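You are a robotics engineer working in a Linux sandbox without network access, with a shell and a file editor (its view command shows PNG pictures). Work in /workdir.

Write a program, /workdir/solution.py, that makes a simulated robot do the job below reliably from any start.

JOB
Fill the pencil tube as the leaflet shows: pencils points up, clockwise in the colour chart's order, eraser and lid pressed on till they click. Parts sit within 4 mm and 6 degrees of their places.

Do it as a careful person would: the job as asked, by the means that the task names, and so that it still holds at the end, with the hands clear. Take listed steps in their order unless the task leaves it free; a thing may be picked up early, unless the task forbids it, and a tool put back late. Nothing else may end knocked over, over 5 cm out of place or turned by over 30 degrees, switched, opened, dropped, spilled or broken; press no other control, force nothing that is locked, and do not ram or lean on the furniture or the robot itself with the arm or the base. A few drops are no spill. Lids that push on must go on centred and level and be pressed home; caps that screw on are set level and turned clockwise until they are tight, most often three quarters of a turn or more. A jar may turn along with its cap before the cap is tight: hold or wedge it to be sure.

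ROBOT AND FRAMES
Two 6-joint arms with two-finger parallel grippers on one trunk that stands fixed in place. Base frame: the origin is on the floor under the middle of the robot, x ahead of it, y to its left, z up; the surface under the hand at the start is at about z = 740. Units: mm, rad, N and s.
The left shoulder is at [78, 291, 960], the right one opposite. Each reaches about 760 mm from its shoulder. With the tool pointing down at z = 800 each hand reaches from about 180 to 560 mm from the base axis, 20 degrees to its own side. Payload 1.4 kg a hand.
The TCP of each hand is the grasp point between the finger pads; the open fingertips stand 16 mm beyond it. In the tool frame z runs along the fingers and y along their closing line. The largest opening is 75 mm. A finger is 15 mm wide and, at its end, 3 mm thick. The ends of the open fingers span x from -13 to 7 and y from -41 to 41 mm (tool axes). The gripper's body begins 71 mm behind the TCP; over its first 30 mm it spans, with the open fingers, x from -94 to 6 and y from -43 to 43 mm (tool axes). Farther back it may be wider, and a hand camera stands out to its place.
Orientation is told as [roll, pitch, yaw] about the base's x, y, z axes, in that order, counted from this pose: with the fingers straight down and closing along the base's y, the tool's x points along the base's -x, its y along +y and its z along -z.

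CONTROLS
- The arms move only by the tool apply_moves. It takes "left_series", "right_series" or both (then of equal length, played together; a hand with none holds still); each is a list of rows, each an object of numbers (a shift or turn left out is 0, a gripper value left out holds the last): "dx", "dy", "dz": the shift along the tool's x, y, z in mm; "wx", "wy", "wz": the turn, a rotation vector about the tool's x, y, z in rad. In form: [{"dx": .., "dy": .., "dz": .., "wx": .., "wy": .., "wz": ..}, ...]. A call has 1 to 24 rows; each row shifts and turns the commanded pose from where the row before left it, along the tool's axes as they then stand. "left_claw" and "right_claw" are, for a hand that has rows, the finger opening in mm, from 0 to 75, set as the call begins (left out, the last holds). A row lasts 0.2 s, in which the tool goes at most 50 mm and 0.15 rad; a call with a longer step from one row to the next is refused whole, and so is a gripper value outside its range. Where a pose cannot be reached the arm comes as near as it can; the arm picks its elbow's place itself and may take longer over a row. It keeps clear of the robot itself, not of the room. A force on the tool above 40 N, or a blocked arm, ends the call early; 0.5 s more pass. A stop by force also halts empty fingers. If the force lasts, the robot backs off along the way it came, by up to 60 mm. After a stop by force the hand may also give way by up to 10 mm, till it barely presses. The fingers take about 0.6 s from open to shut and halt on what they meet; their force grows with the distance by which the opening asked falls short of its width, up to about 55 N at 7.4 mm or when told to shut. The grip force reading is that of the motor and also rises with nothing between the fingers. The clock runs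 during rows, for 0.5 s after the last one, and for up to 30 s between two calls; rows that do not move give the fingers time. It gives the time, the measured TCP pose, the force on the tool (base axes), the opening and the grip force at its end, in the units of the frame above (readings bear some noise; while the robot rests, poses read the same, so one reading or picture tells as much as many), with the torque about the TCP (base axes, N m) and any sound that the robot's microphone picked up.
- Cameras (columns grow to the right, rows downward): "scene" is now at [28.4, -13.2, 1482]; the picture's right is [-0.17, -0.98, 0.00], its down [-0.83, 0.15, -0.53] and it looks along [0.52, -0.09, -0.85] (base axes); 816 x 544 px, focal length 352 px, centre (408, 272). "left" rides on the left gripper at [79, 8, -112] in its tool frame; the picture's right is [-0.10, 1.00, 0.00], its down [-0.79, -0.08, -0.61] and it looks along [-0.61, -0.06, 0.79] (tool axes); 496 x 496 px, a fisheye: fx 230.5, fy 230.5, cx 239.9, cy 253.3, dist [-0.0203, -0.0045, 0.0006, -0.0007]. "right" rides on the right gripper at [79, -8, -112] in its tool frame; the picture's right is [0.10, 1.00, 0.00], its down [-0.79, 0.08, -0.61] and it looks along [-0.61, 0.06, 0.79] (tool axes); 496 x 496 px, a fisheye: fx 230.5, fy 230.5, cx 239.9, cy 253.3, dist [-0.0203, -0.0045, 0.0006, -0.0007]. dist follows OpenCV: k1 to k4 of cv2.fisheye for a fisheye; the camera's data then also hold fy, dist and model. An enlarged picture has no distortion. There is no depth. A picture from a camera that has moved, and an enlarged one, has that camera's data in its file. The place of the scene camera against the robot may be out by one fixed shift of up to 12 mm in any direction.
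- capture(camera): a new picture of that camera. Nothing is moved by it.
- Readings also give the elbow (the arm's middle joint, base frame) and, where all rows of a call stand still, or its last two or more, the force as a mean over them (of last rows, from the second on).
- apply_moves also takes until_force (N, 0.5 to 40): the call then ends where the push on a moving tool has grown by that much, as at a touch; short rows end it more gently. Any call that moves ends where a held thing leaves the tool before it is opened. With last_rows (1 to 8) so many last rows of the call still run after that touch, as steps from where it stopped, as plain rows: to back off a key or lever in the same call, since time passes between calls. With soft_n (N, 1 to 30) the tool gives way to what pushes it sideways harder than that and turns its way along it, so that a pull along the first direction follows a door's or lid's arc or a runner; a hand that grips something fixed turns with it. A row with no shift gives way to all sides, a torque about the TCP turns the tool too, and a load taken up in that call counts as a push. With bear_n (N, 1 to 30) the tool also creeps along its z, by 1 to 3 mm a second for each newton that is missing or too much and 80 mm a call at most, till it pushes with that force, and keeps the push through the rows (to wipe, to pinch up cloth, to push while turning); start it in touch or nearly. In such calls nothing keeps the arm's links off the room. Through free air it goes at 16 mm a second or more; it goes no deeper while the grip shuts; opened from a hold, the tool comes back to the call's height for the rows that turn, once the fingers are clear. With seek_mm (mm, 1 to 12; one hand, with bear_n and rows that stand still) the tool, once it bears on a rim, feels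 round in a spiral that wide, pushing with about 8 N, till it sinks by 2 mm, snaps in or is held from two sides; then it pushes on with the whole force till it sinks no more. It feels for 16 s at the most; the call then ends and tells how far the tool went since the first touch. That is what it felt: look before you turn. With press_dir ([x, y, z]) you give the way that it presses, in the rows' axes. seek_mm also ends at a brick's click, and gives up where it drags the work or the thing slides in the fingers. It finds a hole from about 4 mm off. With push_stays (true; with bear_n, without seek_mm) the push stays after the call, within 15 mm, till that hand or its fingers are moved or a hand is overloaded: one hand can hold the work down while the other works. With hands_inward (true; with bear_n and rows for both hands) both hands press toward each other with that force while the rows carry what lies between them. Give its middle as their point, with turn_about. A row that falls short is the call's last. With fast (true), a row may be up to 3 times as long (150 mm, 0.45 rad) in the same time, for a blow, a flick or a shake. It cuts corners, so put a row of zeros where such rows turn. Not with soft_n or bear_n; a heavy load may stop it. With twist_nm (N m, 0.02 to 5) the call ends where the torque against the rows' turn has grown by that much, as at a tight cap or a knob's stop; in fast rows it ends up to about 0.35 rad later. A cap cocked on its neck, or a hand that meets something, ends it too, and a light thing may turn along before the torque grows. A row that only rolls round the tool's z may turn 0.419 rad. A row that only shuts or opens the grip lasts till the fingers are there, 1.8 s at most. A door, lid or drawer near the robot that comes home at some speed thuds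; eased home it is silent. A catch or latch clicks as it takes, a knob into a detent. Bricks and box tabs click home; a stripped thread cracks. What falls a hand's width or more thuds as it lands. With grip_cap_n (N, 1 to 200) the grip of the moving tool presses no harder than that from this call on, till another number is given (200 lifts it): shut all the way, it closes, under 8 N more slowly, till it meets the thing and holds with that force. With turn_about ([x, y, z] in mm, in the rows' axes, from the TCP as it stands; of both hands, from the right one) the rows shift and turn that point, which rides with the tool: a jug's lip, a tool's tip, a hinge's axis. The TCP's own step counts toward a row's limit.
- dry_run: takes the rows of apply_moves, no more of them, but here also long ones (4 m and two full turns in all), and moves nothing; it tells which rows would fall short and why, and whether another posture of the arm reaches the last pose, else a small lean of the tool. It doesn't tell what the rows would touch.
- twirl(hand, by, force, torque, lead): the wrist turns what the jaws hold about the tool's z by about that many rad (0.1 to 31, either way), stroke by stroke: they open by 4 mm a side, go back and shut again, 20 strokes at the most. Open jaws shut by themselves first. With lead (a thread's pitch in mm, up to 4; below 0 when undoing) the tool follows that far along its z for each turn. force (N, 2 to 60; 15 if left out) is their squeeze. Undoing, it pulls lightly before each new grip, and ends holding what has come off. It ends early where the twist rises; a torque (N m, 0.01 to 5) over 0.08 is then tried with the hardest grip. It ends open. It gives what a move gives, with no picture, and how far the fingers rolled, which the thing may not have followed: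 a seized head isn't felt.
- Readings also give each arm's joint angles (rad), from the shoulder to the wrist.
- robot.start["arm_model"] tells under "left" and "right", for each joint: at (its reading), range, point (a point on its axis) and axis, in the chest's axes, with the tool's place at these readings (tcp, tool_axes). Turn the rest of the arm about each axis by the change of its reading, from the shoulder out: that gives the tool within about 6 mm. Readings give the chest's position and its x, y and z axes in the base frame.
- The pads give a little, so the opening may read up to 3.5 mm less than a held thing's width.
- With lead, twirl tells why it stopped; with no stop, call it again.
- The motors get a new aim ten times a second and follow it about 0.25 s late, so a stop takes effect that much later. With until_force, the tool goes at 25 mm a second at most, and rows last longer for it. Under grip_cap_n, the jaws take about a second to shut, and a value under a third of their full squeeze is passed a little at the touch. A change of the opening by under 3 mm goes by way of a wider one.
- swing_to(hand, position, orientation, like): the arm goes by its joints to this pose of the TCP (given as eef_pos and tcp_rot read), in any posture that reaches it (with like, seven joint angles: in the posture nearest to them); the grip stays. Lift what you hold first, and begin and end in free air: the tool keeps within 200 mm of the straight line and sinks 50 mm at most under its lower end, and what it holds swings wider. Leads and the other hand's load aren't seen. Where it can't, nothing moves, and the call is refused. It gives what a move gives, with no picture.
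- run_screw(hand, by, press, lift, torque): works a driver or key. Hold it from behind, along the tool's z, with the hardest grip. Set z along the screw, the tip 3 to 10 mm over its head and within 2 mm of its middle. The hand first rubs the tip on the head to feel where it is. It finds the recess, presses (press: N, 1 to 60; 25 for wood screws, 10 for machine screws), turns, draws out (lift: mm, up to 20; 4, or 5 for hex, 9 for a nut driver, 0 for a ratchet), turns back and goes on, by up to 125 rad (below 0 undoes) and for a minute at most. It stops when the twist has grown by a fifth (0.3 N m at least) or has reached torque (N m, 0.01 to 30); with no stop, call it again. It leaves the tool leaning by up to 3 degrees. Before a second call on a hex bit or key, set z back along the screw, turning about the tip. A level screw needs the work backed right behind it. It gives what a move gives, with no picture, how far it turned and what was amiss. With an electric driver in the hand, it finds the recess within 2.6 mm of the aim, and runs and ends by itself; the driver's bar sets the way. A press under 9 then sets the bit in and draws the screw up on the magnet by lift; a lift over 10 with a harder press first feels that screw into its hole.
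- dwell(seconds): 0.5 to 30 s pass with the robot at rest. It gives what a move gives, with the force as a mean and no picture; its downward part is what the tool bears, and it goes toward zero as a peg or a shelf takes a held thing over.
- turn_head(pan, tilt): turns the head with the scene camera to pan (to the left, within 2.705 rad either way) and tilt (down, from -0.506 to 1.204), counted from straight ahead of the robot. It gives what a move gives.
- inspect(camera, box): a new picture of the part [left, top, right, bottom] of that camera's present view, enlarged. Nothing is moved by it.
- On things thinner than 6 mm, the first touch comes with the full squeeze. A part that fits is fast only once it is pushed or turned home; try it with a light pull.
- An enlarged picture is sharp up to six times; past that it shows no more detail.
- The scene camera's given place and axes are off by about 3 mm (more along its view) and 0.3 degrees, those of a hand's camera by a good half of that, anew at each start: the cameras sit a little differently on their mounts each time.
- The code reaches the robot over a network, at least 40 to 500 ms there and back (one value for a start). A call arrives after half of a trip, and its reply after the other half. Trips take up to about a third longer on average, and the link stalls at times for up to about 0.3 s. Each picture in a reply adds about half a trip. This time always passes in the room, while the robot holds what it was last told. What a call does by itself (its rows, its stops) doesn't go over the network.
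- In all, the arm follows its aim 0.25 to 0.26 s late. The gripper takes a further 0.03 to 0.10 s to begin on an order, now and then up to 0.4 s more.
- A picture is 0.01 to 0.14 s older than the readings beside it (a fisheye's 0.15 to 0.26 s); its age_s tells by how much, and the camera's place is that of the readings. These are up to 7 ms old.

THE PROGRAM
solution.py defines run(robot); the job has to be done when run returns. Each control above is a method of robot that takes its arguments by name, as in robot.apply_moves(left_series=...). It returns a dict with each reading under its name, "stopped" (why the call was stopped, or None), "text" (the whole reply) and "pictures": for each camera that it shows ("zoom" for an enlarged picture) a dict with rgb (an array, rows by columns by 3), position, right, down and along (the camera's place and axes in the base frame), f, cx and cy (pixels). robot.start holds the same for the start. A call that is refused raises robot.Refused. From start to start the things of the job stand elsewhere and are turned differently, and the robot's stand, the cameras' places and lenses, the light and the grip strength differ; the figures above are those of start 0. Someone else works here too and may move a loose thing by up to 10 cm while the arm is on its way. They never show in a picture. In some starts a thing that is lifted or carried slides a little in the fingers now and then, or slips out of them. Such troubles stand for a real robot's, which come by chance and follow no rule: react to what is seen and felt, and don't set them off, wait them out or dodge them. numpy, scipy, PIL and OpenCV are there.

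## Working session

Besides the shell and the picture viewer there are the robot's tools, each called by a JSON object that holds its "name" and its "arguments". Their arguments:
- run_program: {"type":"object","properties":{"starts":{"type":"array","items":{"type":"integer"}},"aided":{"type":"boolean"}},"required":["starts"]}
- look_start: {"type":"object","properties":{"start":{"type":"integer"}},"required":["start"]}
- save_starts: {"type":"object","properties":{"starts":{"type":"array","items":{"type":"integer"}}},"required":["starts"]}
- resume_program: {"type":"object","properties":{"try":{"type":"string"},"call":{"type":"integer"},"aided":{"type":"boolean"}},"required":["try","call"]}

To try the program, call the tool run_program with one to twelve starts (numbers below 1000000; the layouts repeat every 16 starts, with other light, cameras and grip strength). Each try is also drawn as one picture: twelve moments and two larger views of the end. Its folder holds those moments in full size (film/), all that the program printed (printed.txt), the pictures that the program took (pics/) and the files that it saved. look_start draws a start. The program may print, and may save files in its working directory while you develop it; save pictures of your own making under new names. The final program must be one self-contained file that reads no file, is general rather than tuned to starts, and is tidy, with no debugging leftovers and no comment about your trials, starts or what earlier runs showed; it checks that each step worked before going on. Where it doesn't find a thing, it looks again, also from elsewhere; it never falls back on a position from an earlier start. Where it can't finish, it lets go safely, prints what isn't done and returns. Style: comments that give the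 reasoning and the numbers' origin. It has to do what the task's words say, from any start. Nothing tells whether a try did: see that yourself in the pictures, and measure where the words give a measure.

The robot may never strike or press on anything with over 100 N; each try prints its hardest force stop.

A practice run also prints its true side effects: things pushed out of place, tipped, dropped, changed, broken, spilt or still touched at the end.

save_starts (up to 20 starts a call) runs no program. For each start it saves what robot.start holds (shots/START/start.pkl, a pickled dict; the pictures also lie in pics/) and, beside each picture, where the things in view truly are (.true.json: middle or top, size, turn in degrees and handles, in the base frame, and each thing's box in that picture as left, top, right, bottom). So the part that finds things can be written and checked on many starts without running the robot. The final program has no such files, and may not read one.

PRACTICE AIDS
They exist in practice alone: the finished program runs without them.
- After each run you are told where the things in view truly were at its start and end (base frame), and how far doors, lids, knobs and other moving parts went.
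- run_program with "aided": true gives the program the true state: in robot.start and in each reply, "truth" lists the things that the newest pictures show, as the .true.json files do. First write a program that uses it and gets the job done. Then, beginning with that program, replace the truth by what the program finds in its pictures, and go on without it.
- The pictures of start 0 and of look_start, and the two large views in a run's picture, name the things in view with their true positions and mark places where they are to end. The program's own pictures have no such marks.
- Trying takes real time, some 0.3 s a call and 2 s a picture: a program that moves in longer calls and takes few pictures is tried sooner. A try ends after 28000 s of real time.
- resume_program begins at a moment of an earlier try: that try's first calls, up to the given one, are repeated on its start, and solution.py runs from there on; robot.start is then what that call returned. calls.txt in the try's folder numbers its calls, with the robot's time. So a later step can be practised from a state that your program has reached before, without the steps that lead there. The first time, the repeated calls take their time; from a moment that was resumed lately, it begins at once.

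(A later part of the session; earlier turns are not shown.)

```bash
cd /workdir/dev; sed -n 1,330p parts/7_job.py
```

```text
# ------------------------------------------------------------------ the job

# base: what a part goes on; seat: the height of its foot there; mouth: the height at which it
# enters; play: how far it can sit off centre; grip: the height of the pads on it; width: its
# width there; opening: of the fingers around it; squeeze and press: newtons for holding it
# and, at the most, for pressing it home (the eraser clicks at about 6 and the lid at 12).
Part = namedtuple("Part", "base seat mouth play grip width opening squeeze press")
PARTS = {"tube": Part("holder", 9.6, 30, 1.0, 50, 57, 75, 12, 0),
         "insert": Part("tube", 3.6, 88, 0.8, 99, 12, 32, 25, 0),
         "eraser": Part("insert", 104, 112, 0.4, 19, 17, 40, 40, 16),
         **dict.fromkeys(PENCILS, Part("insert", 2.8, 79.8, 0.7, 150, 7, 19, 20, 0)),
         "lid": Part("tube", 68.5, 88, 0.4, 108, 58.6, 75, 25, 24)}  # in the leaflet's order
Plan = namedtuple("Plan", "arm grip tilt taking fitting")
HOPELESS = -0.5  # merits of poses run from 1 (roomy) over 0 (touching) to -1 (out of reach)
POINTS = 178  # the height of the pencils' points in the insert
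# Where a pencil changes hands (given by the left hand): here all joints have 0.8 rad to spare.
HANDOVER = np.array([460.0, -17, 1000]), unit(np.array([0.113, -0.782, 0.614]))
PAD = np.array([-3.0, 0, 5])  # the middle of the pads in the tool's axes
# How far a part may shift and turn between the pads, in the tool's axes, as it is taken or carried.
SETTLING = spread((1.5, 0.4, 1.5), (0.012, 0.03, 0.012))
SLIP = spread((1.5, 0.1, 1.5), (0.004, 0.03, 0.004))
# How far the tube and the insert can be nudged within their play.
NUDGE = spread((0.4, 0.4, 0.2), (0.005, 0.005, 0.03))


def gripping(point, heading, tilt):
    """The tool's pose with the middle of its pads at a point."""
    return hand_pose(point, heading, tilt) @ frame(-PAD)


def above_table(grip, gap):
    """A grip, raised if need be so that the fingertips keep a gap from the table."""
    return shifted(grip, Z * max(TABLE + gap - carry(grip, FINGERS[1].skin)[:, 2].min(), 0))


def grip_at(name, pose, tilt, way):
    """The grip on a part at a pose.

    way is the heading if the part stands; if it lies, +1 leans the fingers toward its top and
    -1 toward its foot. A lying pencil is taken 50 mm from its foot, between the tray's racks,
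    and 4 mm high, which keeps the fingertips 5 mm off the tray's floor.
    """
    if name in PENCILS and not stands(pose):
        point = carry(pose, 50 * Z) + 4 * Z
    else:
        point = carry(pose, PARTS[name].grip * Z)
    return above_table(gripping(point, way if stands(pose) else bearing(way * pose[:3, 2]), tilt), -2)


def backed(pose, distance):
    """A tool pose drawn back between the planes of its pads, a little steeper than the fingers."""
    return pose @ frame(-distance * (Z + 0.25 * X))


class Job:
    """The leaflet's steps, each with its checks."""

    def __init__(self, robot):
        self.rig = Rig(robot)
        self.world, self.arms = self.rig.world, list(self.rig.arms.values())
        self.finder = Finder(self.rig)
        self.first_hole, self.pressed = 0, set()
        self.veer = 0  # turns the liked headings, so that a step that keeps failing goes another way

    def other(self, arm):
        return self.arms[arm is self.arms[0]]

    # -- where things go

    def mouth(self, name):
        """Where a part's foot enters its base, in the base's axes."""
        if name in PENCILS:
            return HOLES[(self.first_hole - PENCILS.index(name)) % 10]
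        return Z * PARTS[name].mouth

    def seat(self, name):
        return self.mouth(name) + Z * (PARTS[name].seat - PARTS[name].mouth)

    def foot(self, name):
        """A part's foot as seen from its mouth."""
        return self.world.relative(name, PARTS[name].base)[:3, 3] - self.mouth(name)

    def entered(self, name):
        foot = self.foot(name)
        return foot[2] < 1 and np.hypot(*foot[:2]) < 3.5

    def is_home(self, name):
        """Within 3 mm and 4 degrees of its seat, which leaves the task's bounds a margin.

        A pencil's height is seen to about 3 mm only; one that sticks does so far higher up.
        """
        pose = self.world.relative(name, PARTS[name].base)
        x, y, z = pose[:3, 3] - self.seat(name)
        seated = np.hypot(x, y) < 3 and z < (7 if name in PENCILS else 3)
        upright = pose[2, 2] > np.cos(np.radians(4))
        return seated and upright and (name in self.pressed or not PARTS[name].press)

    def clear_height(self, name):
        """How far above its mouth a part's foot clears all that stands in the tube."""
        return 25 + (POINTS + 4 - PARTS[name].mouth if name in (*PENCILS, "lid") else 0)

    def over(self, arm, height, heading):
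        """The tool's pose that holds its part upright, with the foot at a height above its mouth."""
        name = arm.holds
        foot = self.world.pose(PARTS[name].base) @ frame(self.mouth(name) + Z * height)
        tool = self.world.relative(arm.side + " tool", name)
        return foot @ frame(turn=Z * (heading + np.pi / 2 - bearing((foot @ tool)[:3, 1]))) @ tool

    def on_load(self, arm, height=0):
        """The point of the held part's axis at a height above its foot, in the tool's axes."""
        return carry(self.world.relative(arm.holds, arm.side + " tool"), Z * height)

    def hold(self, arm):
        """Height of the pads on the held part, and the tool's tilt when that stands upright."""
        tool = self.world.relative(arm.side + " tool", arm.holds)
        return carry(tool, PAD)[2], np.arctan2(-tool[2, 0], -tool[2, 2])

    # -- planning

    def reach(self, arm, pose):
        q = self.world.joints(arm, pose)
        if room_left(q) < 0.02:
            raise Setback(f"the {arm.side} arm cannot reach that far")
        return q

    def ease(self, arm, poses, opening, ignore):
        """Up to 1: how much room an arm has at these poses, in its joints and among the parts."""
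        joints = [self.world.joints(arm, pose) for pose in poses]
        if any(q is None for q in joints):
            return -1
        # An elbow at 0.55 rad is only 6 mm from full stretch, which the arm's error may use up.
        room = min(min(room_left(q), q[2] - 0.55) for q in joints)
        if room < 0.08:
            return -1
        obstacles = self.world.obstacles(arm, ignore)
        gap = min(self.world.clearance(arm, q, obstacles, opening, coarse=False) for q in joints)
        return min(room / 0.35, gap / 20, 1)

    def best_heading(self, arm, point, tilt, rise, opening, ignore, liked):
        """The roomiest heading for a grip at a point, the nearer to the liked one the better."""
        def merit(heading):
            grip = gripping(point, heading, tilt)
            poses = [grip, backed(grip, 60), shifted(grip, Z * rise)]
            return self.ease(arm, poses, opening, ignore) - 0.25 * abs(wrap(heading - liked - self.veer))
        headings = bearing(point - arm.shoulder[:3, 3]) + np.linspace(-0.9, 0.9, 13)
        return max((merit(heading), heading) for heading in headings)

    def fitting_heading(self, arm, name, tilt):
        """From which side to fit a part: best across the scene camera's view, for two views."""
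        part = PARTS[name]
        base = carry(self.world.pose(part.base), self.mouth(name) * [1, 1, 0])
        liked = bearing(base - self.world.pose("scene")[:3, 3]) - arm.outward * 1.1
        low = POINTS + 18 if name in PENCILS else part.seat + part.grip
        high = part.mouth + part.grip + self.clear_height(name)
        return self.best_heading(arm, base + Z * low, tilt, high - low, part.opening,
                                 [name, part.base, *PENCILS], liked)

    def picking_heading(self, arm, name, tilt):
        point = carry(self.world.pose(name), Z * PARTS[name].grip)
        return self.best_heading(arm, point, tilt, 40, PARTS[name].opening, [name, PARTS[name].base],
                                 bearing(point - arm.shoulder[:3, 3]))

    def fitting_tilt(self, arm, name):
        """The merit and the tilt of the grip that suits the fitting best."""
        return max((self.fitting_heading(arm, name, tilt)[0] - 0.5 * abs(tilt - 0.8), tilt)
                   for tilt in (0.8, 0.95, 1.1, 1.25))

    def suits(self, arm):
        """Whether the job can go on from the hold that an arm has on its part."""
        name, (height, tilt) = arm.holds, self.hold(arm)
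        if name in PENCILS and height < 100:
            return tilt > 0 and self.fitting_tilt(self.other(arm), name)[0] > HOPELESS
        return self.entered(name) or self.fitting_heading(arm, name, tilt)[0] > HOPELESS

    def grip_on(self, name, tilt, way):
        """The grip on a part where it is now."""
        return grip_at(name, self.world.pose(name), tilt, way)

    def ease_at(self, arm, name, grip):
        ignore = PENCILS if name in PENCILS else [name]
        return self.ease(arm, [grip, backed(grip, 65)], PARTS[name].opening, ignore)

    def plans(self, name):
        """The ways to take a loose part: arm, grip, and the merits of taking and of fitting it."""
        for arm in self.arms:
            if stands(self.world.pose(name)):
                for tilt in (0.45, 0.6, 0.75, 0.9, 1.05, 1.2):
                    merit, heading = self.picking_heading(arm, name, tilt)
                    yield Plan(arm, partial(self.grip_on, name, tilt, heading), tilt,
                               merit, self.fitting_heading(arm, name, tilt)[0])
                continue
            # A pencil has to change hands, as no wrist can both take it and stand it up. A round
            # part that has fallen over is taken with the fingers leaning back, to be stood up.
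            handed = name in PENCILS and self.fitting_tilt(self.other(arm), name)[0]
            # In other grips than these the fingers' backs would meet the insert's wide body.
            for tilt, way in (itertools.product((0, 0.2, 0.45, 0.6, 0.75), (1, -1)) if name in PENCILS
                              else ((-0.5, 1), (-0.35, 1), (0, 1), (0.2, 1), (0.8, -1), (0.95, -1))):
                grip, fitting = partial(self.grip_on, name, tilt, way), -1
                if way > 0 and name in PENCILS:
                    fitting = handed
                elif way > 0 > tilt:
                    tilt += np.pi / 2
                    fitting = self.fitting_heading(arm, name, tilt)[0]
                yield Plan(arm, grip, tilt, self.ease_at(arm, name, grip()), fitting)

    def bare_places(self, arm, taker, tilt, picture):
        """Tool poses at a tilt that put the load on bare wood, with how well taker can take it there."""
        name, world = arm.holds, self.world
        held, back = world.relative(name, arm.side + " tool"), inverse(world.pose("scene"))
        for spot, heading in itertools.product(table_grid(40), np.linspace(-2, 2, 11)):
            grip = gripping(spot, heading, tilt)
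            skin = carry(grip @ held, SHAPES[name].skin)
            grip = above_table(shifted(grip, Z * (TABLE - skin[:, 2].min())), 0)
            around = (skin[::3, None] * [1, 1, 0] + circle(35, TABLE, 6)).reshape(-1, 3)
            if np.percentile(picture.like("wood", carry(back, around)), 2) < 0.25:
                continue
            placing = self.ease_at(arm, name, grip)
            if placing > 0:
                again = ((0.6, bearing(spot - taker.shoulder[:3, 3])) if stands(grip @ held)
                         else (0.6 if name in PENCILS else -0.5, 1))
                taking = self.ease_at(taker, name, grip_at(name, grip @ held, *again))
                yield min(placing, taking) - abs(spot[1]) / 2000 - abs(heading) / 20, grip

    def bare_place(self, arm, taker):
        """The tool's pose for putting its load down: standing if it can be, and else lying."""
        picture, tilt = self.rig.enlarged("scene", None), self.hold(arm)[1]
        for lean in (tilt, tilt - np.sign(tilt) * np.pi / 2)[arm.holds in PENCILS:]:
            if options := list(self.bare_places(arm, taker, lean, picture)):
                return max(options, key=lambda option: option[0])[1]
        raise Setback(f"there is no room to put the {arm.holds} down")

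    # -- measuring

    def see(self, camera, name):
        if not self.rig.look(camera, [name])[name]:
            raise Setback(f"the {camera} camera does not show the {name} where it was")

    def see_load(self, arm, cameras):
        """Measure how the held part sits in the fingers now; it may have slid on the way."""
        for widening in (2, 6):
            self.world.loosen(arm.holds, widening * SLIP, self.rig.tool(arm))
            if any(self.rig.look(camera, [arm.holds])[arm.holds] for camera in cameras):
                return
        raise Setback(f"the {arm.holds} is not seen in the hand")

    def gauge(self, arm, cameras, slip):
        """Measure the held part together with its base; gives the foot's place from the mouth.

        If one of them is not where it should be, both cameras look again with more leeway.
        """
        name, world = arm.holds, self.world
        base = PARTS[name].base
        names = [name, base] if base == "holder" else [name, base, world.parent[base]]
        skin, sunk = SHAPES[name].skin, max(-self.foot(name)[2], 0)
        rim = circle(40, 30, 12) if base == "holder" else circle(29, 76, 12)
        near_mouth = skin[(skin[:, 2] > sunk - 10) & (skin[:, 2] < sunk + 45)]
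        focus = np.vstack([carry(world.pose(name), near_mouth), carry(world.pose(base), rim)])
        for widening in (0, 1.5, 6):
            world.loosen(name, max(slip, widening) * SLIP, self.rig.tool(arm))
            if widening:
                world.loosen(base, NUDGE)
            looks = [self.rig.look(camera, names, focus) for camera in cameras]
            based = any(seen[base] or (base == "insert" and seen["tube"]) for seen in looks)
            verdicts = [seen[name] for seen in looks]
            # A part that is merely hidden keeps its estimate, as does a round one in its mouth.
            if based and (False not in verdicts or (widening and any(verdicts))
                          or (name not in PENCILS and self.entered(name))):
                return self.foot(name)
            cameras = [arm.side, "scene"]
        raise Setback(f"the {name} has slid in the fingers" if based else f"the {base} is not where it was")

    def follow_turn(self):
        """The holes look alike every 36 degrees, so the pencils in them tell how the insert is turned."""
        world = self.world
        seated = [name for name in PENCILS if world.knows(name) and world.parent[name] == "insert"]
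        if not seated:
            return
        insert = world.pose("insert")
        picture = self.rig.picture("scene", carry(insert, np.vstack([HOLES, HOLES + 80 * Z])), 10)
        view = world.relative("insert", "scene")
        shaft = np.vstack([circle(2, z, 4) for z in range(30, 71, 10)])

        def merit(turn):
            return sum(picture.share(name, carry(view @ frame(turn=Z * turn), self.mouth(name) + shaft))
                       for name in seated) - 0.2 * abs(turn)
        turn = max(np.radians(np.arange(-180, 180, 3)), key=merit)
        if abs(turn) > 0.12:  # less than that is within this measure's scatter
            world.attach("insert", "tube", insert @ frame(turn=Z * turn), NUDGE + spread(0, (0, 0, 0.05)))

    # -- single actions

    def take(self, arm, name, grip, opening):
        """Close in on a part and grip it. grip() gives the tool's pose from the newest estimate."""
        rig, world, part = self.rig, self.world, PARTS[name]
        turn = 0.025 if name in PENCILS else 0.12  # the pads must lie along a pencil
        unsure = np.sqrt(np.trace(world.doubt(name, arm.side)[0][:3, :3])) > 8
        arm.opening = opening
        ready = self.reach(arm, backed(grip(), 110 if unsure else 65))
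        rig.travel(arm, ready, **{arm.side + "_claw": opening})
        for distance, within, stride in ((60, 6, 14), (24, 2.5, 14), (0, 1.8, 7))[0 if unsure else 1:]:
            self.see(arm.side, name)
            if name == "eraser" and distance == 0 and not stands(world.pose(name)):
                self.finder.check_ends(name, arm.side)
            rig.glide(arm, above_table(backed(grip(), distance), 5), PAD, within, turn, stride)
        rig.look(arm.side, [name])  # the fingers may hide it by now
        rig.glide(arm, above_table(grip(), 5), PAD, 2.2, turn)
        if above_table(grip(), 3)[2, 3] > grip()[2, 3]:
            self.lower(arm, grip())
        rig.claw(arm, 0, part.squeeze)
        if not -5 < arm.width - part.width < 2.5:
            raise Setback(f"the fingers shut to {arm.width:.0f} mm on the {name}")
        arm.holds = name
        pose, tool = world.pose(name), rig.tool(arm)
        at_pads = carry(pose, Z * carry(inverse(pose), carry(tool, PAD))[2])
        centred = shifted(pose, -tool[:3, 1] * carry(inverse(tool), at_pads)[1])
        world.attach(name, arm.side + " tool", centred, SETTLING, tool)

    def lift(self, arm, height):
        self.rig.glide(arm, shifted(self.rig.tool(arm), Z * height), PAD, 8)

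    def lower(self, arm, pose):
        """Go down to a pose in short steps, or until the table bears the fingers or their load."""
        rig = self.rig
        for _ in range(5):
            height = rig.tool(arm)[2, 3] - pose[2, 3]
            rig.steer(arm, shifted(pose, Z * max(height - 4, 0)), PAD, allowance(1.5, 0.03), 4, 0.5)
            if not 1 < rig.tool(arm)[2, 3] - pose[2, 3] < height - 1.2:
                break
        rig.relax(arm)
```

```bash
cd /workdir/dev; sed -n '331,$p' parts/7_job.py
```

```text
    def back_off(self, arm, opening):
        """Open the fingers and draw them off what is between them."""
        arm.holds = None
        self.rig.claw(arm, opening)
        self.rig.glide(arm, backed(self.rig.tool(arm), 48), PAD, 8, stride=20, leg=25)

    def set_down(self, arm, taker):
        """Put the held part on the table, lowering it until the table bears it, and let go."""
        rig, name = self.rig, arm.holds
        rig.park(arm)
        with suppress(Setback):  # even unseen it has to be put down
            self.see_load(arm, [arm.side])
        grip = self.bare_place(arm, taker)
        rig.travel(arm, self.reach(arm, shifted(grip, 45 * Z)))
        rig.glide(arm, shifted(grip, 8 * Z), PAD, 2, 0.03, leg=20)
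        self.lower(arm, shifted(grip, -12 * Z))
        pose = self.world.pose(name)
        gap = carry(pose, SHAPES[name].skin)[:, 2].min() - TABLE
        self.world.attach(name, None, shifted(pose, -Z * gap), spread(4, 0.03))
        self.back_off(arm, PARTS[name].opening)
        rig.park(arm)

    def pick(self, name):
        """Take a loose part, if possible with a hold from which the job can go on."""
        plans = list(self.plans(name))
        direct = [plan for plan in plans if min(plan.taking, plan.fitting) > HOPELESS]

        def merit(plan):  # a tilt of 0.6 rad keeps both the hand's camera off the table and the wrist low
            return (min(plan.taking, plan.fitting) if direct else plan.taking) - 0.5 * abs(plan.tilt - 0.6)
        plan = max(direct or plans, key=merit)
        if plan.taking <= HOPELESS:
            raise Setback(f"no hand reaches the {name}")
        self.take(plan.arm, name, plan.grip, PARTS[name].opening)
        if not self.entered(name):
            self.lift(plan.arm, 35)
        return plan.arm

    def hand_over(self, giver):
        """Pass a pencil to the other hand, which takes it from above, next to its point."""
        rig, world, name = self.rig, self.world, giver.holds
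        taker = self.other(giver)
        tilt = self.fitting_tilt(taker, name)[1]
        origin, axis = (v * [1, giver.outward, 1] for v in HANDOVER)
        held, options = world.relative(giver.side + " tool", name), []
        on_flats = bearing(held[:, 1]) - np.pi / 2  # the giver's pads have settled on two flats
        for spin in np.radians(np.arange(0, 360, 20)):
            pose = along(origin, axis) @ frame(turn=Z * spin)
            for flat in on_flats + np.radians(np.arange(0, 360, 60)):
                grip = frame(turn=Z * flat) @ gripping(Z * PARTS[name].grip, 0, tilt)
                room = min(room_left(world.joints(arm, backed(pose @ tool, distance)))
                           for arm, tool in ((giver, held), (taker, grip)) for distance in (0, 65))
                options.append((room, pose @ held, grip))
        _, offer, grip = max(options, key=lambda option: option[0])
        rig.travel(giver, self.reach(giver, offer))
        self.see_load(giver, ["scene", giver.side])  # the giver's own camera sees it end on
        self.take(taker, name, lambda: world.pose(name) @ grip, 30)
        self.back_off(giver, 30)
        rig.park(giver)
        return taker

    def approach(self, arm, heading):
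        """Carry the held part over its mouth and bring it down to just above that."""
        rig, top = self.rig, self.clear_height(arm.holds)
        rig.travel(arm, self.reach(arm, self.over(arm, top, heading)))
        self.see_load(arm, [arm.side, "scene"])
        self.gauge(arm, ["scene"] if top > 30 else [arm.side], 0)
        if top > 30:  # down between the pencils, in short legs that stay within their gaps
            rig.glide(arm, self.over(arm, top - 15, heading), self.on_load(arm), 1.5)
            self.gauge(arm, [arm.side], 0.1)
            rig.glide(arm, self.over(arm, 14, heading), self.on_load(arm), 2.5, leg=24)
            self.gauge(arm, [arm.side], 0.1)
        rig.glide(arm, self.over(arm, 7, heading), self.on_load(arm), 1.5, leg=20)

    def sink(self, arm, heading):
        """Lower the held part into its mouth. False if it lands on the rim or does not click.

        A step that makes no way is followed by a shorter one with more push: aiming far below
        what bears the part would only drive the hand sideways.
        """
        rig, world, name = self.rig, self.world, arm.holds
        part = PARTS[name]
        # A pencil slides the rest of its way, as the fingers must stay above the others' points.
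        end = (POINTS + 18 - self.hold(arm)[0] if name in PENCILS else part.seat) - part.mouth
        clicks, leg, push, unseen = rig.clicks, 4.0, 0, 0
        height = self.foot(name)[2]
        for _ in range(40):
            leg = min(leg, max((height - end) / 2, 3))
            goal = self.over(arm, max(height - leg, end - 1), heading)
            try:
                rig.steer(arm, goal, self.on_load(arm, max(-height, 0)), allowance(0.6), 4, push)
            except Setback:  # a hard push may be stopped as a blocked arm
                break
            gone = height - self.foot(name)[2]
            height, unseen = height - gone, unseen + gone
            if rig.clicks > clicks if part.press else height < end + 1.5:
                return True
            # Under a hard push the arm gives, which its readings show as way made.
            stalled = gone < min(0.3 * leg, 1) or push > 8 and part.press
            if stalled:
                leg, push = 2, push + min(2 + push / 3, 3.5)
            else:
                leg, push = np.clip(1.6 * gone, 2, 9), push * (gone < leg)
            if (stalled and push > 3) or unseen > 20:
                world.loosen(part.base, NUDGE)
                foot, unseen = self.gauge(arm, [arm.side], 0.5), 0
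                height = foot[2]
                # On the rim, more push would only build up until the hand jumps aside.
                on_rim = height > (-2 if part.press else -6)
                hopeless = push > (3 if name in PENCILS else 6) or np.hypot(*foot[:2]) > 1.5
                if push > max(part.press, 9) or (on_rim and hopeless):
                    break
        return rig.clicks > clicks if part.press else height < max(end + 3, -15)

    def insert(self, arm, heading):
        """Line the held part up just above its mouth and sink it, afresh if it does not go in."""
        rig, name, silent_presses = self.rig, arm.holds, 0
        part, cameras = PARTS[name], [arm.side, "scene"]
        for _ in range(6):
            if self.gauge(arm, cameras, 0.3)[2] > 0:
                rig.glide(arm, self.over(arm, 2.5, heading), self.on_load(arm), 0.6, stride=4)
            if self.sink(arm, heading):
                return
            rig.relax(arm)
            # A click between two calls goes unheard, and lifting would then take the base along.
            # So a part that is down on its seat is pressed once more, which has to vouch for it.
            if part.press and self.gauge(arm, cameras, 0.5)[2] < part.seat - part.mouth + 1.5:
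                silent_presses += 1
                if silent_presses == 2:
                    return
                continue
            if name in PENCILS:
                self.follow_turn()
            rig.glide(arm, self.over(arm, 5, heading), self.on_load(arm), 2, stride=5, leg=12)
        raise Setback(f"the {name} does not go home on the {part.base}")

    def release(self, arm):
        """Let go of the held part and measure, from the hand and from the head, that it is home."""
        rig, world, name = self.rig, self.world, arm.holds
        base, play = PARTS[name].base, PARTS[name].play
        rig.relax(arm)
        if name in PENCILS and np.hypot(*self.gauge(arm, ["scene"], 1)[:2]) > 6:
            raise Setback(f"the {name} has missed its hole")
        held = world.relative(name, base)
        seat, drop = frame(self.seat(name), Z * bearing(held[:, 0])), max(held[2, 3] - PARTS[name].seat, 0)
        leeway = spread((play, play, 2 + min(drop, 4)), (play / 70, play / 70, 0.1))
        world.attach(name, base, world.pose(base) @ seat, leeway)
        self.back_off(arm, PARTS[name].opening)
        for other in {base, world.parent[base]} - {None, "holder"}:
            world.loosen(other, NUDGE)
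        from_hand = rig.look(arm.side, [name, base])[name]
        rig.park(arm)
        if name in PENCILS:  # from above, the hand's camera may have taken a neighbour for it
            world.attach(name, base, world.pose(base) @ seat, leeway)
            self.follow_turn()
        from_head = rig.look("scene", [name, base])[name]
        seen = from_head or (from_hand and (from_head is None or name not in PENCILS))
        if not seen:  # it may have stuck where it was let go
            leeway = spread((1, 1, 3 + drop / 2), (0.03, 0.03, 0.1))
            world.attach(name, base, world.pose(base) @ held, leeway)
        if not (seen and self.is_home(name)):
            raise Setback(f"the {name} does not sit home")
        if name in PENCILS:  # its hole tells its place better than the pictures do
            world.attach(name, base, world.pose(base) @ seat, leeway)

    # -- the steps

    def fit(self, name):
        """Bring a part home from whatever state it is in, if need be by way of the table."""
        arm = next((arm for arm in self.arms if arm.holds == name), None)
        for _ in range(4):
            if arm is None:
                self.finder.locate(name)
                if self.is_home(name):
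                    return
                arm = self.pick(name)
            if self.suits(arm):
                break
            fitter = max(self.arms, key=lambda arm: self.fitting_tilt(arm, name)[0])
            self.set_down(arm, self.other(fitter) if name in PENCILS else fitter)
            arm = None
        else:
            raise Setback(f"no hand reaches both the {name} and the {PARTS[name].base}")
        if name in PENCILS and self.hold(arm)[0] < 100:
            arm = self.hand_over(arm)
        if self.entered(name):
            heading = bearing(self.rig.tool(arm)[:, 1]) - np.pi / 2
        else:
            heading = self.fitting_heading(arm, name, self.hold(arm)[1])[1]
            if name == PENCILS[0]:
                self.choose_first_hole(heading)
            self.approach(arm, heading)
        self.insert(arm, heading)
        self.pressed.add(name)
        self.release(arm)

    def choose_first_hole(self, heading):
        """The last holes, which are the hardest to see, are to face the head and the hand."""
        insert = self.world.pose("insert")
        to_head = unit(self.world.pose("scene")[:2, 3] - insert[:2, 3])
        open_side = bearing(to_head - [np.cos(heading), np.sin(heading)])
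        self.first_hole = round((open_side - bearing(insert[:, 0])) / (2 * np.pi / 10) - 0.5)

    def lose(self, arm):
        """The load has slipped out. Over its mouth it may have fallen in, so it is sought there first."""
        name, arm.holds = arm.holds, None
        base = PARTS[name].base
        if self.world.knows(base) and np.hypot(*self.foot(name)[:2]) < 6:
            seat = self.world.pose(base) @ frame(self.seat(name))
            self.world.attach(name, None, seat, spread((1, 1, 3), 0.02))
        else:
            self.finder.lose(name)

    def recover(self):
        """After a setback: feel what is still held, draw both hands away and find the holder."""
        for arm in sorted(self.arms, key=lambda arm: bool(arm.holds)):
            name = arm.holds
            if name:
                self.rig.claw(arm, 0, PARTS[name].squeeze)
                if arm.width < 0.4 * PARTS[name].width:
                    self.lose(arm)
            if arm.parked:
                continue
            self.rig.relax(arm)
            if not arm.holds:
                self.back_off(arm, max(arm.opening, min(arm.width + 12, 75)))
            elif self.world.knows(PARTS[name].base) and np.hypot(*self.foot(name)[:2]) < 60:
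                self.lift(arm, max(self.clear_height(name) - self.foot(name)[2], 1))
            self.rig.park(arm)
        if self.finder.locate("holder") and self.world.parent.get("insert") == "tube":
            self.world.loosen("insert", spread(0, (0, 0, 0.15)))  # it may have been turned as well
        self.follow_turn()

    def persist(self, name):
        """Try a step several times; True once it has worked."""
        for attempt, self.veer in enumerate((0, 0, 0.6, -0.6, 0, 1.2, -1.2, 0)):
            try:
                if attempt or not self.world.knows("holder"):
                    self.recover()
                self.fit(name)
                return True
            except Setback as setback:
                print(f"{name}: {setback}")
        return False

    def work(self):
        """Do all steps in their order; gives the parts that are not fitted."""
        for arm in self.arms:
            self.rig.park(arm)
        self.finder.begin()
        left = list(itertools.dropwhile(self.persist, PARTS))
        if left:
            self.leave()
        return left

    def leave(self):
        """Give up safely: put down what is held and get the hands out of the way."""
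        for _ in range(3):
            with suppress(Setback):
                self.recover()
            with suppress(Setback):
                for arm in self.arms:
                    if arm.holds:
                        self.set_down(arm, arm)
                return


def run(robot):
    left = Job(robot).work()
    print("Not fitted: " + ", ".join(left) if left else "The pencil tube is filled and closed.")
```

```bash
cd /workdir/dev; cat parts/6_find.py; cat parts/4_world.py
```

```text
# ------------------------------------------------------------------ finding parts

RACK = 761.4  # height of a pencil's axis in the tray's racks

# A place where a part may be: the poses to try there, how far off they may be (told in the
# axes of place, which is a pose as well), and the camera that saw it.
Guess = namedtuple("Guess", "score place poses deviations camera")


def lying(middle, axis, length):
    """The pose of a part that lies with its middle at a point; its x is upright."""
    return along(middle - axis * length / 2, axis, np.cross(Z, axis))


def best_shift(world, picture, name, pose, shifts, fresh):
    """The best of some shifts of a part from a pose, as its score and the shifted pose."""
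    shape, back = SHAPES[name], inverse(world.pose(picture.camera))
    colour, spots = shape.paints[0]
    spots = carry(pose, spots) + shifts[:, None]
    likely = picture.like(colour, carry(back, spots)).mean(1) > 0.15
    shifts = shifts[likely & (fresh(spots).mean(1) > 0.4) if fresh else likely]
    if not len(shifts):
        return 0, pose
    eye = inverse(back @ pose)[:3, 3]
    outline = shape.outline(eye)
    keep = ~shape.hides(outline.points, eye, -0.5) & ~outline.spins.any(1)
    template = Template(picture, back @ pose, Outline(*(a[keep] for a in outline)), shape.paints)
    scores = template.scores(np.hstack([shifts @ pose[:3, :3], 0 * shifts]), 2 if fresh else 1)
    return scores.max(), shifted(pose, shifts[scores.argmax()])


def round_guesses(world, picture, name, fresh):
    """The best-scoring place of a round part in each cell of the table that a picture shows."""
    back, hidden = inverse(world.pose(picture.camera)), world.blinds(picture.camera)
    shape, cell = SHAPES[name], 80
    rests, lean = [np.eye(4)], 0.003
    if fresh and name != "holder":
        ways = circle(1, 0, int(shape.height / 3) + 8)  # from one to the next, its ends move 8 mm at most
        rests, lean = rests + [lying(Z * shape.radius, way, shape.height) for way in ways], 0.02
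    # The holder stands on the table, which fixes all heights; the rest may be 6 mm up, in a tray.
    lift = 0 if name == "holder" else 3
    deviations = spread((6, 6, max(lift, 0.3)), (lean, lean, 0.1))
    turns = np.radians((0, 12, 24)) if shape.marks else [0]  # the holes repeat every 36 degrees
    for middle in table_grid(cell) + Z * lift:
        if not picture.shows(carry(back, middle), -40):
            continue
        pixel = np.linalg.norm(carry(back, middle)) / picture.focal
        step = max((4 if fresh else 2.5) * pixel, 2.0)
        steps = np.arange(-cell / 2, cell / 2 + step, step)
        shifts = np.array(list(itertools.product(steps, steps, [0])))
        trials = [best_shift(world, picture, name, shifted(rest, middle), shifts, fresh) for rest in rests]
        scores, poses = zip(*sorted(trials, key=lambda trial: -trial[0])[:5])
        place = carry(poses[0], Z * shape.height / 2)
        if scores[0] and not hidden(place[None], name)[0]:
            poses = [pose @ frame(turn=Z * turn) for pose in poses for turn in turns]
            yield Guess(scores[0], frame(place), poses, deviations, picture.camera)


def pencil_guesses(world, picture, name, fresh):
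    """Where a picture shows a bar of a pencil's colour and length, in the racks or anywhere."""
    back = inverse(world.pose(picture.camera))

    def like(points):
        return picture.like(name, carry(back, points))

    def bar(points, way):
        aside = 9 * np.cross(Z, way)
        return like(points) - np.maximum(like(points + aside), like(points - aside))

    spots = table_grid(3) + Z * (10 if fresh else RACK - TABLE)
    spots = spots[picture.shows(carry(back, spots))]
    spots = spots[(like(spots) > 0.15) & (fresh(spots) if fresh else True)]
    # Only thin things count: the colour must fade on two opposite sides.
    thin = np.max([bar(spots, way) for way in circle(1, 0, 8)[:4]], axis=0)
    spots = spots[np.argsort(-thin)[:300]]
    ways = circle(1, 0, 180)[:90]
    runs = np.linspace(-74, 74, 12)[:, None] * ways[:, None]
    scores = bar(spots[:, None, None] + runs, ways[:, None]).mean(-1)
    paint = np.pad(np.ones(79), 6, constant_values=-1) / 79  # 157 mm of colour and none beyond
    deviations = (spread((9, 7, 8), (0.04, 0.08, 0.02)) if fresh  # it may lean on something
                  else spread((0.5, 4, 5), (0.03, 0.004, 0.02)))
    for k in np.argsort(-scores.max(1))[:40]:
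        way = ways[scores[k].argmax()]
        line = spots[k] + np.arange(-168, 169, 2)[:, None] * way
        matches = np.convolve(bar(line, way) * picture.shows(carry(back, line)), paint, "same")
        middle = line[matches.argmax()]
        poses = [lying(middle, axis, 157) for axis in (way, -way)]
        yield Guess(matches.max(), lying(middle, way, 0), poses, deviations, picture.camera)


def pointed(picture, pose):
    """How far the stretch where a pencil's cone should be stands out from both its sides.

    That is 1.5 or more at a point, and 0.5 or less beyond a blunt end.
    """
    cone = carry(pose, np.array(on_axis(*range(159, 174))))
    aside = 4.5 * unit(np.cross(pose[:3, 2], cone))
    pixels = picture.project(np.array([cone, cone + aside, cone - aside]))
    here, *sides = colour_features(picture.sample(pixels) / picture.wood)
    return np.linalg.norm(sides - here, axis=-1).min(0).mean()


class Finder:
    """Searches the whole table for parts whose place is not known."""

    def __init__(self, rig):
        self.rig, self.world = rig, rig.world
        self.first_view, self.last_places = None, {}

    def begin(self):
        """Find all parts as they are laid out, and keep the view for telling changes later."""
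        self.first_view = self.rig.enlarged("scene", None)
        self.find(list(SHAPES), self.survey())

    def changes(self):
        """A test for points at which the head sees something else than it did at first."""
        view, back = self.rig.enlarged("scene", None), inverse(self.world.pose("scene"))
        gaps = np.linalg.norm(view.features - self.first_view.features, axis=-1)
        changed = cv2.dilate(cv2.blur(gaps, (2, 2)), np.ones((5, 5))) > 0.6
        return lambda points: changed.T[tuple(view.cells(carry(back, points)))]

    def survey(self):
        """The reachable table from the scene camera, in overlapping enlarged tiles."""
        view = self.rig.views["scene"]
        spots = np.vstack([table_grid(20) + Z * z for z in (0, 120)])
        spots = carry(inverse(self.world.pose("scene")), spots)
        pixels = view.project(spots[view.shows(spots)])
        tile, low = view.size / 2.5, pixels.min(0)
        high = np.maximum(pixels.max(0) - tile, low)
        counts = np.ceil((high - low) / (tile - 90)).astype(int) + 1  # 90 pixels hold a pencil
        for corner in itertools.product(*map(np.linspace, low, high, counts)):
            yield self.rig.enlarged("scene", [*corner, *(corner + tile)])

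    def find(self, names, pictures, fresh=None):
        """Look for parts in pictures, and try the likeliest places until the outline fits at one.

        They are taken to be as laid out, unless fresh tells the points where they may have fallen.
        """
        guesses = {name: [] for name in names}
        for name in names:
            self.world.forget(name)
        for picture in pictures:
            for name in names:
                guessing = pencil_guesses if name in PENCILS else round_guesses
                guesses[name] += guessing(self.world, picture, name, fresh)
        return all([any(self.confirm(name, guess) for guess in self.likeliest(name, guesses[name]))
                    for name in names])

    def likeliest(self, name, guesses):
        """The four best guesses that lie apart. A lost part is likelier near where it was."""
        def merit(guess):
            place = guess.place[:3, 3]
            return guess.score - min(np.hypot(*(place - self.last_places.get(name, place))[:2]), 200) / 1000
        chosen = []
        for guess in sorted(guesses, key=merit, reverse=True):
            if all(np.linalg.norm((guess.place - other.place)[:3, 3]) > 16 for other in chosen):
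                chosen.append(guess)
        return chosen[:4]

    def confirm(self, name, guess):
        """Keep the one of a guess's poses that fits an enlarged picture best, if it fits well."""
        world, options = self.world, []
        skin = np.vstack([carry(pose, SHAPES[name].skin) for pose in guess.poses])
        picture = self.rig.picture(guess.camera, skin, 20)
        for pose in guess.poses:
            world.attach(name, None, pose, guess.deviations, guess.place)
            fit = world.fit(picture, name)
            if fit:
                point = pointed(picture, fit.start @ from_twist(fit.twist)) if name in PENCILS else 0
                options.append((fit.quality + 0.6 * fit.paint + 0.3 * point, pose, fit))
        world.forget(name)
        if options:
            _, pose, fit = max(options, key=lambda option: option[0])
            if fit.quality > SURE_FIT:
                world.attach(name, None, pose, guess.deviations, guess.place)
                world.accept(fit)
        return world.knows(name)

    def check_ends(self, name, camera):
        """Only from close by does its hole tell the foot of a lying eraser from its top."""
        pose = self.world.pose(name)
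        both = [pose, pose @ frame(Z * SHAPES[name].height, X * np.pi)]
        found = self.confirm(name, Guess(1, pose, both, spread(1.5, 0.03), camera))
        if not found or self.world.pose(name)[:3, 2] @ pose[:3, 2] < 0:
            raise Setback(f"the {name} does not lie as it seemed to")

    def search(self, name):
        """Find a part: from the head, and then with each free hand's camera from three places."""
        rig, tiles = self.rig, list(self.survey())
        if self.find([name], tiles, self.changes()) or self.find([name], tiles):
            return
        for arm in rig.arms.values():
            if arm.holds:
                continue
            for swing in (0.35, -0.15, -0.65):
                # The hand is then 300 mm over the table, and its camera looks ahead and down.
                rig.travel(arm, np.array([swing * arm.outward, 0.25, 1.45, 1.44, 0, 0]))
                if self.find([name], [rig.enlarged(arm.side, None)], lambda points: points[..., 2] > 0):
                    return rig.park(arm)
            rig.park(arm)
        raise Setback(f"the {name} is nowhere to be seen")

    def lose(self, name):
        """Give up a part's pose, keeping only the place around which to search."""
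        self.last_places[name] = carry(self.world.pose(name), Z * SHAPES[name].height / 2)
        self.world.forget(name)

    def locate(self, name):
        """Measure a loose part where it was, or else search for it. True if it has moved."""
        world = self.world
        if world.knows(name):
            for _ in range(2):  # a tray creeps by a millimetre with every part that is gripped in it
                world.loosen(name, spread((2, 2, 0), (0, 0, 0.01)), frame(world.pose(name)[:3, 3]))
                if self.rig.look("scene", [name])[name] is not False:
                    return False
            self.lose(name)
        self.search(name)
        return True

# ------------------------------------------------------------------ the estimate

def spread(shift, turn):
    """Standard deviations of a twist, each half given as one number or as three."""
    return np.concatenate([np.broadcast_to(shift, 3), np.broadcast_to(turn, 3)]).astype(float)


# What is left of an arm's error beyond its base and joint offsets, and over how much
# joint travel (rad) that rest changes; fitted to hand pictures of parts at known places.
PLAY, PLAY_TRAVEL = spread(1.5, 0.005), 0.6
# No single picture is trusted beyond this, for the errors of the shapes and of the edges.
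FIT_FLOOR = spread(0.12, 0.002)
# Neighbouring edge points err alike, so a whole outline counts as so many free points at most.
FREE_POINTS = 32

TRAY_RIM = 10.0  # the trays are not tracked, so everything keeps above their rims
TRUNK_MARGIN = 15.0  # an aim leads the hand by up to 7 mm, and steering strays as far again

Fit = namedtuple("Fit", "name camera quality paint count twist covariance prior gain start")


class World:
    """Kalman filter over a tree of frames: arms, tools, cameras and parts.

    Each frame is its parent's pose times a nominal offset times a small unknown twist.
    A tool's nominal offset comes from the joint readings plus unknown joint offsets.
    """

    def __init__(self, arms, pictures):
        self.arms = arms
        names = ["scene", *SHAPES] + [side + piece for side in arms
                                      for piece in ("", " base", " joints", " tool")]
        self.slot = {name: slice(6 * k, 6 * k + 6) for k, name in enumerate(names)}
        self.state = np.zeros(6 * len(names))
        self.covariance = np.zeros((len(self.state),) * 2)
        self.parent, self.offset = {}, {}
        # Camera errors are the task's figures; the arms' were fitted to hand pictures.
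        self.attach("scene", None, pictures["scene"].pose, spread(6, 0.006))
        for side, arm in arms.items():
            self.attach(side + " base", None, arm.shoulder, spread(4, 0.018))
            self.attach(side + " joints", None, np.eye(4), spread(0.022, 0.022))
            self.attach(side + " tool", side + " base", np.eye(4), PLAY)
            self.attach(side, side + " tool", pictures[side].pose, spread(1.7, 0.003))
            self.offset[side] = inverse(arm.shoulder @ chain(arm.q)[-1]) @ pictures[side].pose

    @property
    def parts(self):
        return [name for name in SHAPES if self.knows(name)]

    def knows(self, name):
        return name is None or (name in self.parent and self.knows(self.parent[name]))

    def pose(self, name):
        if name is None:
            return np.eye(4)
        if name.endswith(" tool"):
            return self.links(self.arms[name[:-5]])[-1]
        return self.pose(self.parent[name]) @ self.offset[name] @ from_twist(self.state[self.slot[name]])

    def relative(self, name, other):
        return inverse(self.pose(other)) @ self.pose(name)

    def links(self, arm, q=None):
        """True poses of an arm's links and tool at its present or at other joint readings."""
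        base = self.pose(arm.side + " base")
        angles = (arm.q if q is None else q) + self.state[self.slot[arm.side + " joints"]]
        poses = [base @ link for link in chain(angles)]
        poses[-1] = poses[-1] @ from_twist(self.state[self.slot[arm.side + " tool"]])
        return poses

    def joints(self, arm, pose):
        """The joint readings at which the tool truly has this pose, or None."""
        play = from_twist(self.state[self.slot[arm.side + " tool"]])
        q = joints_for(inverse(self.pose(arm.side + " base")) @ pose @ inverse(play))
        return None if q is None else q - self.state[self.slot[arm.side + " joints"]]

    def joint_motions(self, arm, about=ZERO):
        """The twist about a point that each joint gives the tool, as columns."""
        links = np.array(self.links(arm)[:6])
        axes = np.einsum("kij,kj->ki", links[:, :3, :3], AXES)
        return np.hstack([np.cross(axes, about - links[:, :3, 3]), axes]).T

    def sensitivity(self, name):
        """How a frame moves, as a twist about the base's origin, with each unknown."""
        if name is None:
            return np.zeros((6, len(self.state)))
        matrix = self.sensitivity(self.parent[name])
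        matrix[:, self.slot[name]] = adjoint(self.pose(name))
        if name.endswith(" tool"):
            matrix[:, self.slot[name[:-5] + " joints"]] = self.joint_motions(self.arms[name[:-5]])
        return matrix

    def doubt(self, name, other):
        """Covariance of a frame's pose against another's, in its own axes, and its sensitivity."""
        matrix = adjoint(inverse(self.pose(name))) @ (self.sensitivity(name) - self.sensitivity(other))
        return matrix @ self.covariance @ matrix.T, matrix

    def attach(self, name, parent, pose, deviations, about=None):
        """Start a frame afresh at a pose, riding on parent."""
        slot = self.slot[name]
        self.parent[name], self.offset[name] = parent, inverse(self.pose(parent)) @ pose
        self.state[slot] = self.covariance[slot] = self.covariance[:, slot] = 0
        self.loosen(name, deviations, about)

    def loosen(self, name, deviations, about=None):
        """Allow for an unseen motion, told in the frame's own axes or in those of about."""
        root = np.diag(deviations)
        if about is not None:
            root = adjoint(inverse(self.pose(name)) @ about) @ root
        self.covariance[self.slot[name], self.slot[name]] += root @ root.T

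    def forget(self, name):
        self.parent.pop(name, None)

    def travelled(self, arm, step):
        """An arm has moved: what was known of its play fades."""
        kept, slot = np.exp(-np.linalg.norm(step) / PLAY_TRAVEL), self.slot[arm.side + " tool"]
        self.state[slot] *= kept
        self.covariance[slot] *= kept
        self.covariance[:, slot] *= kept
        self.loosen(arm.side + " tool", PLAY * np.sqrt(1 - kept ** 2))
        # The first joint has 0.003 rad of backlash each way, which its reading does not show.
        self.loosen(arm.side + " joints", np.eye(6)[0] * min(abs(step[0]), 0.002))

    # -- what is in the way

    def pieces(self, arm, q=None, opening=None):
        """Poses and hulls of an arm's pieces."""
        links = self.links(arm, q)
        half = (arm.width if opening is None else opening) / 2
        return ([(links[k], hull) for k, hull in PIECES]
                + [(links[-1] @ frame(Y * side * half), hull) for side, hull in FINGERS.items()])

    def obstacles(self, arm, ignore=()):
        """Points on the parts and on the other arm, which an arm has to keep away from."""
        points = [carry(self.pose(name), SHAPES[name].skin) for name in self.parts
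                  if name != arm.holds and name not in ignore]
        for other in self.arms.values():
            if other is not arm:
                points += [carry(pose, hull.skin) for pose, hull in self.pieces(other)]
        return np.vstack(points)

    def clearance(self, arm, q, obstacles, opening=None, coarse=True):
        """The least distance of an arm from the obstacles, the table and the trunk.

        Coarse moves also have to keep the load clear, and the fingertips off the table.
        """
        pieces = self.pieces(arm, q, opening)[2:]
        faces = np.vstack([hull.faces @ inverse(pose) for pose, hull in pieces])
        gaps = (obstacles @ faces[:, :3].T + faces[:, 3]).reshape(len(obstacles), len(pieces), -1).max(-1)
        low = [carry(pose, hull.skin)[:, 2].min() for pose, hull in pieces[:None if coarse else -2]]
        gap = min(gaps.min(), min(low) - TABLE - TRAY_RIM, arm.trunk_gap(q) - TRUNK_MARGIN)
        if arm.holds and coarse:
            shape = SHAPES[arm.holds]
            pose = self.links(arm, q)[-1] @ self.relative(arm.holds, arm.side + " tool")
            gap = min(gap, shape.distance(carry(inverse(pose), obstacles)),
                      carry(pose, shape.skin)[:, 2].min() - TABLE - TRAY_RIM)
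        return gap

    def blinds(self, camera):
        """A test for points that the robot or another part hides from a camera."""
        eye, faces = self.pose(camera)[:3, 3], []
        for arm in self.arms.values():
            margin = 1.5 if arm.side == camera else 4  # a hand's own fingers are known best
            faces += [hull.faces @ inverse(pose) - [0, 0, 0, margin] for pose, hull in self.pieces(arm)]
        faces = np.array([f for f in faces if (f @ [*eye, 1]).max() > 0])  # not the camera's own case
        at_eye = faces @ [*eye, 1]
        parts = {name: inverse(self.pose(name)) for name in self.parts}

        def hidden(points, own):
            at_point = np.einsum("hfk,nk->nhf", faces[..., :3], points) + faces[..., 3]
            crossing = at_point / (at_point - at_eye + 1e-9)
            enters = np.where(at_point > 0, np.where(at_eye > 0, 2, crossing), 0).max(-1)
            leaves = np.where(at_eye > 0, np.where(at_point > 0, -1, crossing), 1).min(-1)
            mask = (enters < leaves).any(-1)
            for name, back in parts.items():
                if name != own:
                    mask |= SHAPES[name].hides(carry(back, points), carry(back, eye), 0.8)
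            return mask
        return hidden

    # -- measuring

    def sight(self, picture, name, pose, hidden):
        """A test for the points of a part at a pose (camera's axes) that a picture can show."""
        placed = self.pose(picture.camera) @ pose
        return lambda points: picture.shows(carry(pose, points)) & ~hidden(carry(placed, points), name)

    def visible(self, picture, name, pose, hidden):
        """The outline and the paint of a part at a pose, as far as a picture can show them."""
        shape, eye, seen = SHAPES[name], inverse(pose)[:3, 3], self.sight(picture, name, pose, hidden)
        outline = shape.outline(eye)
        keep = seen(outline.points) & ~shape.hides(outline.points, eye, -0.5)
        paints = [(colour, spots[seen(spots)]) for colour, spots in shape.paints]
        return Outline(*(a[keep] for a in outline)), paints

    def fit(self, picture, name):
        """Fit a part's outline to a picture without changing the estimate; None if out of sight."""
        start = self.relative(name, picture.camera)
        prior, matrix = self.doubt(name, picture.camera)
        prior += np.diag(FIT_FLOOR ** 2)
        hidden, upright_pencil = self.blinds(picture.camera), name in PENCILS and stands(self.pose(name))
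        outline, paints = self.visible(picture, name, start, hidden)
        if len(outline.points) < 10:
            return None
        twist = Template(picture, start, outline, paints).search(prior)
        pose, foot = start @ from_twist(twist), None
        own_load = self.parent[name] == picture.camera + " tool"
        # The foot is mistaken once it is in its hole (93 mm up) or, from the head, among the pencils.
        if upright_pencil and self.pose(name)[2, 3] > TABLE + (95 if own_load else 200):
            foot = pencil_foot(picture, pose, self.sight(picture, name, pose, hidden))
        if upright_pencil and own_load and not foot:
            return None  # it can only slip in the plane that this camera sees edge on
        foot_slope, foot_offset = foot or (np.zeros(6), 0)
        # The seventh unknown is a swelling of the whole outline, by blur or by a pencil's roll.
        unknown, stiffness = np.append(twist, 0), np.zeros((7, 7))
        stiffness[:6, :6] = np.linalg.inv(prior)
        for reach, foot_weight in ((3.0, 20), (2.0, 0.5)):  # at first the foot overrules all edges
            pose = start @ from_twist(unknown[:6])
            outline, paints = self.visible(picture, name, pose, hidden)
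            if len(outline.points) < 10:
                return None
            pixels, normals, shifts, swelling = in_picture(picture, pose, outline)
            per_mm = np.linalg.norm(shifts[:, :3], axis=1).mean()
            loose, tolerance = SHAPES[name].loose_edge, 0.6 + 0.08 * per_mm
            stiffness[6, 6] = 1 / (loose ** 2 + (0.1 / per_mm) ** 2)
            swollen = pixels + normals * (swelling * unknown[6])[:, None]
            offsets, clearness = picture.edges_near(swollen, normals, reach + (0.1 + loose) * per_mm)
            slopes = np.vstack([np.column_stack([shifts, swelling]), [*foot_slope, 0]])
            wanted = np.append(offsets + slopes[:-1] @ unknown, foot_offset + foot_slope @ twist)
            for widening in (3, 2, 1.4, 1, 1):
                misses = (wanted - slopes @ unknown)[:-1] / (tolerance * widening)
                weights = clearness / (1 + misses ** 2) ** 2
                weights = np.append(weights / (1 + weights.sum() / FREE_POINTS), foot_weight)
                normal = stiffness + slopes.T * weights @ slopes / tolerance ** 2
                unknown = np.linalg.solve(normal, slopes.T * weights @ wanted / tolerance ** 2)
        quality = np.mean(clearness * (abs(wanted - slopes @ unknown)[:-1] < 1.3 * tolerance))
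        colour, spots = paints[0]
        paint = picture.like(colour, carry(pose, spots)).mean() if len(spots) else 0.25
        if upright_pencil and len(spots) > 2:  # its neighbours have the same outline
            quality *= np.interp(picture.share(name, carry(pose, spots)), (0.05, 0.2), (0.4, 1))
        elif self.parent[name] is None:  # a loose thing may be mistaken for another
            quality *= np.interp(paint, (0, 0.25), (0.5, 1))
        if foot and unknown @ stiffness @ unknown > 5 ** 2:  # it ends where it cannot
            quality = 0
        gain = self.covariance @ matrix.T @ stiffness[:6, :6]
        return Fit(name, picture.camera, quality, paint, len(pixels), unknown[:6],
                   np.linalg.inv(normal)[:6, :6], prior, gain, start)

    def accept(self, fit):
        """Take a fit into the estimate. A second step makes up for the curvature of large turns."""
        matrix = self.doubt(fit.name, fit.camera)[1]
        goal = fit.start @ from_twist(matrix @ fit.gain @ fit.twist)
        self.state += fit.gain @ fit.twist
        self.state += fit.gain @ twist_of(inverse(self.relative(fit.name, fit.camera)) @ goal)
        self.covariance -= fit.gain @ (fit.prior - fit.covariance) @ fit.gain.T
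        self.covariance = (self.covariance + self.covariance.T) / 2
```

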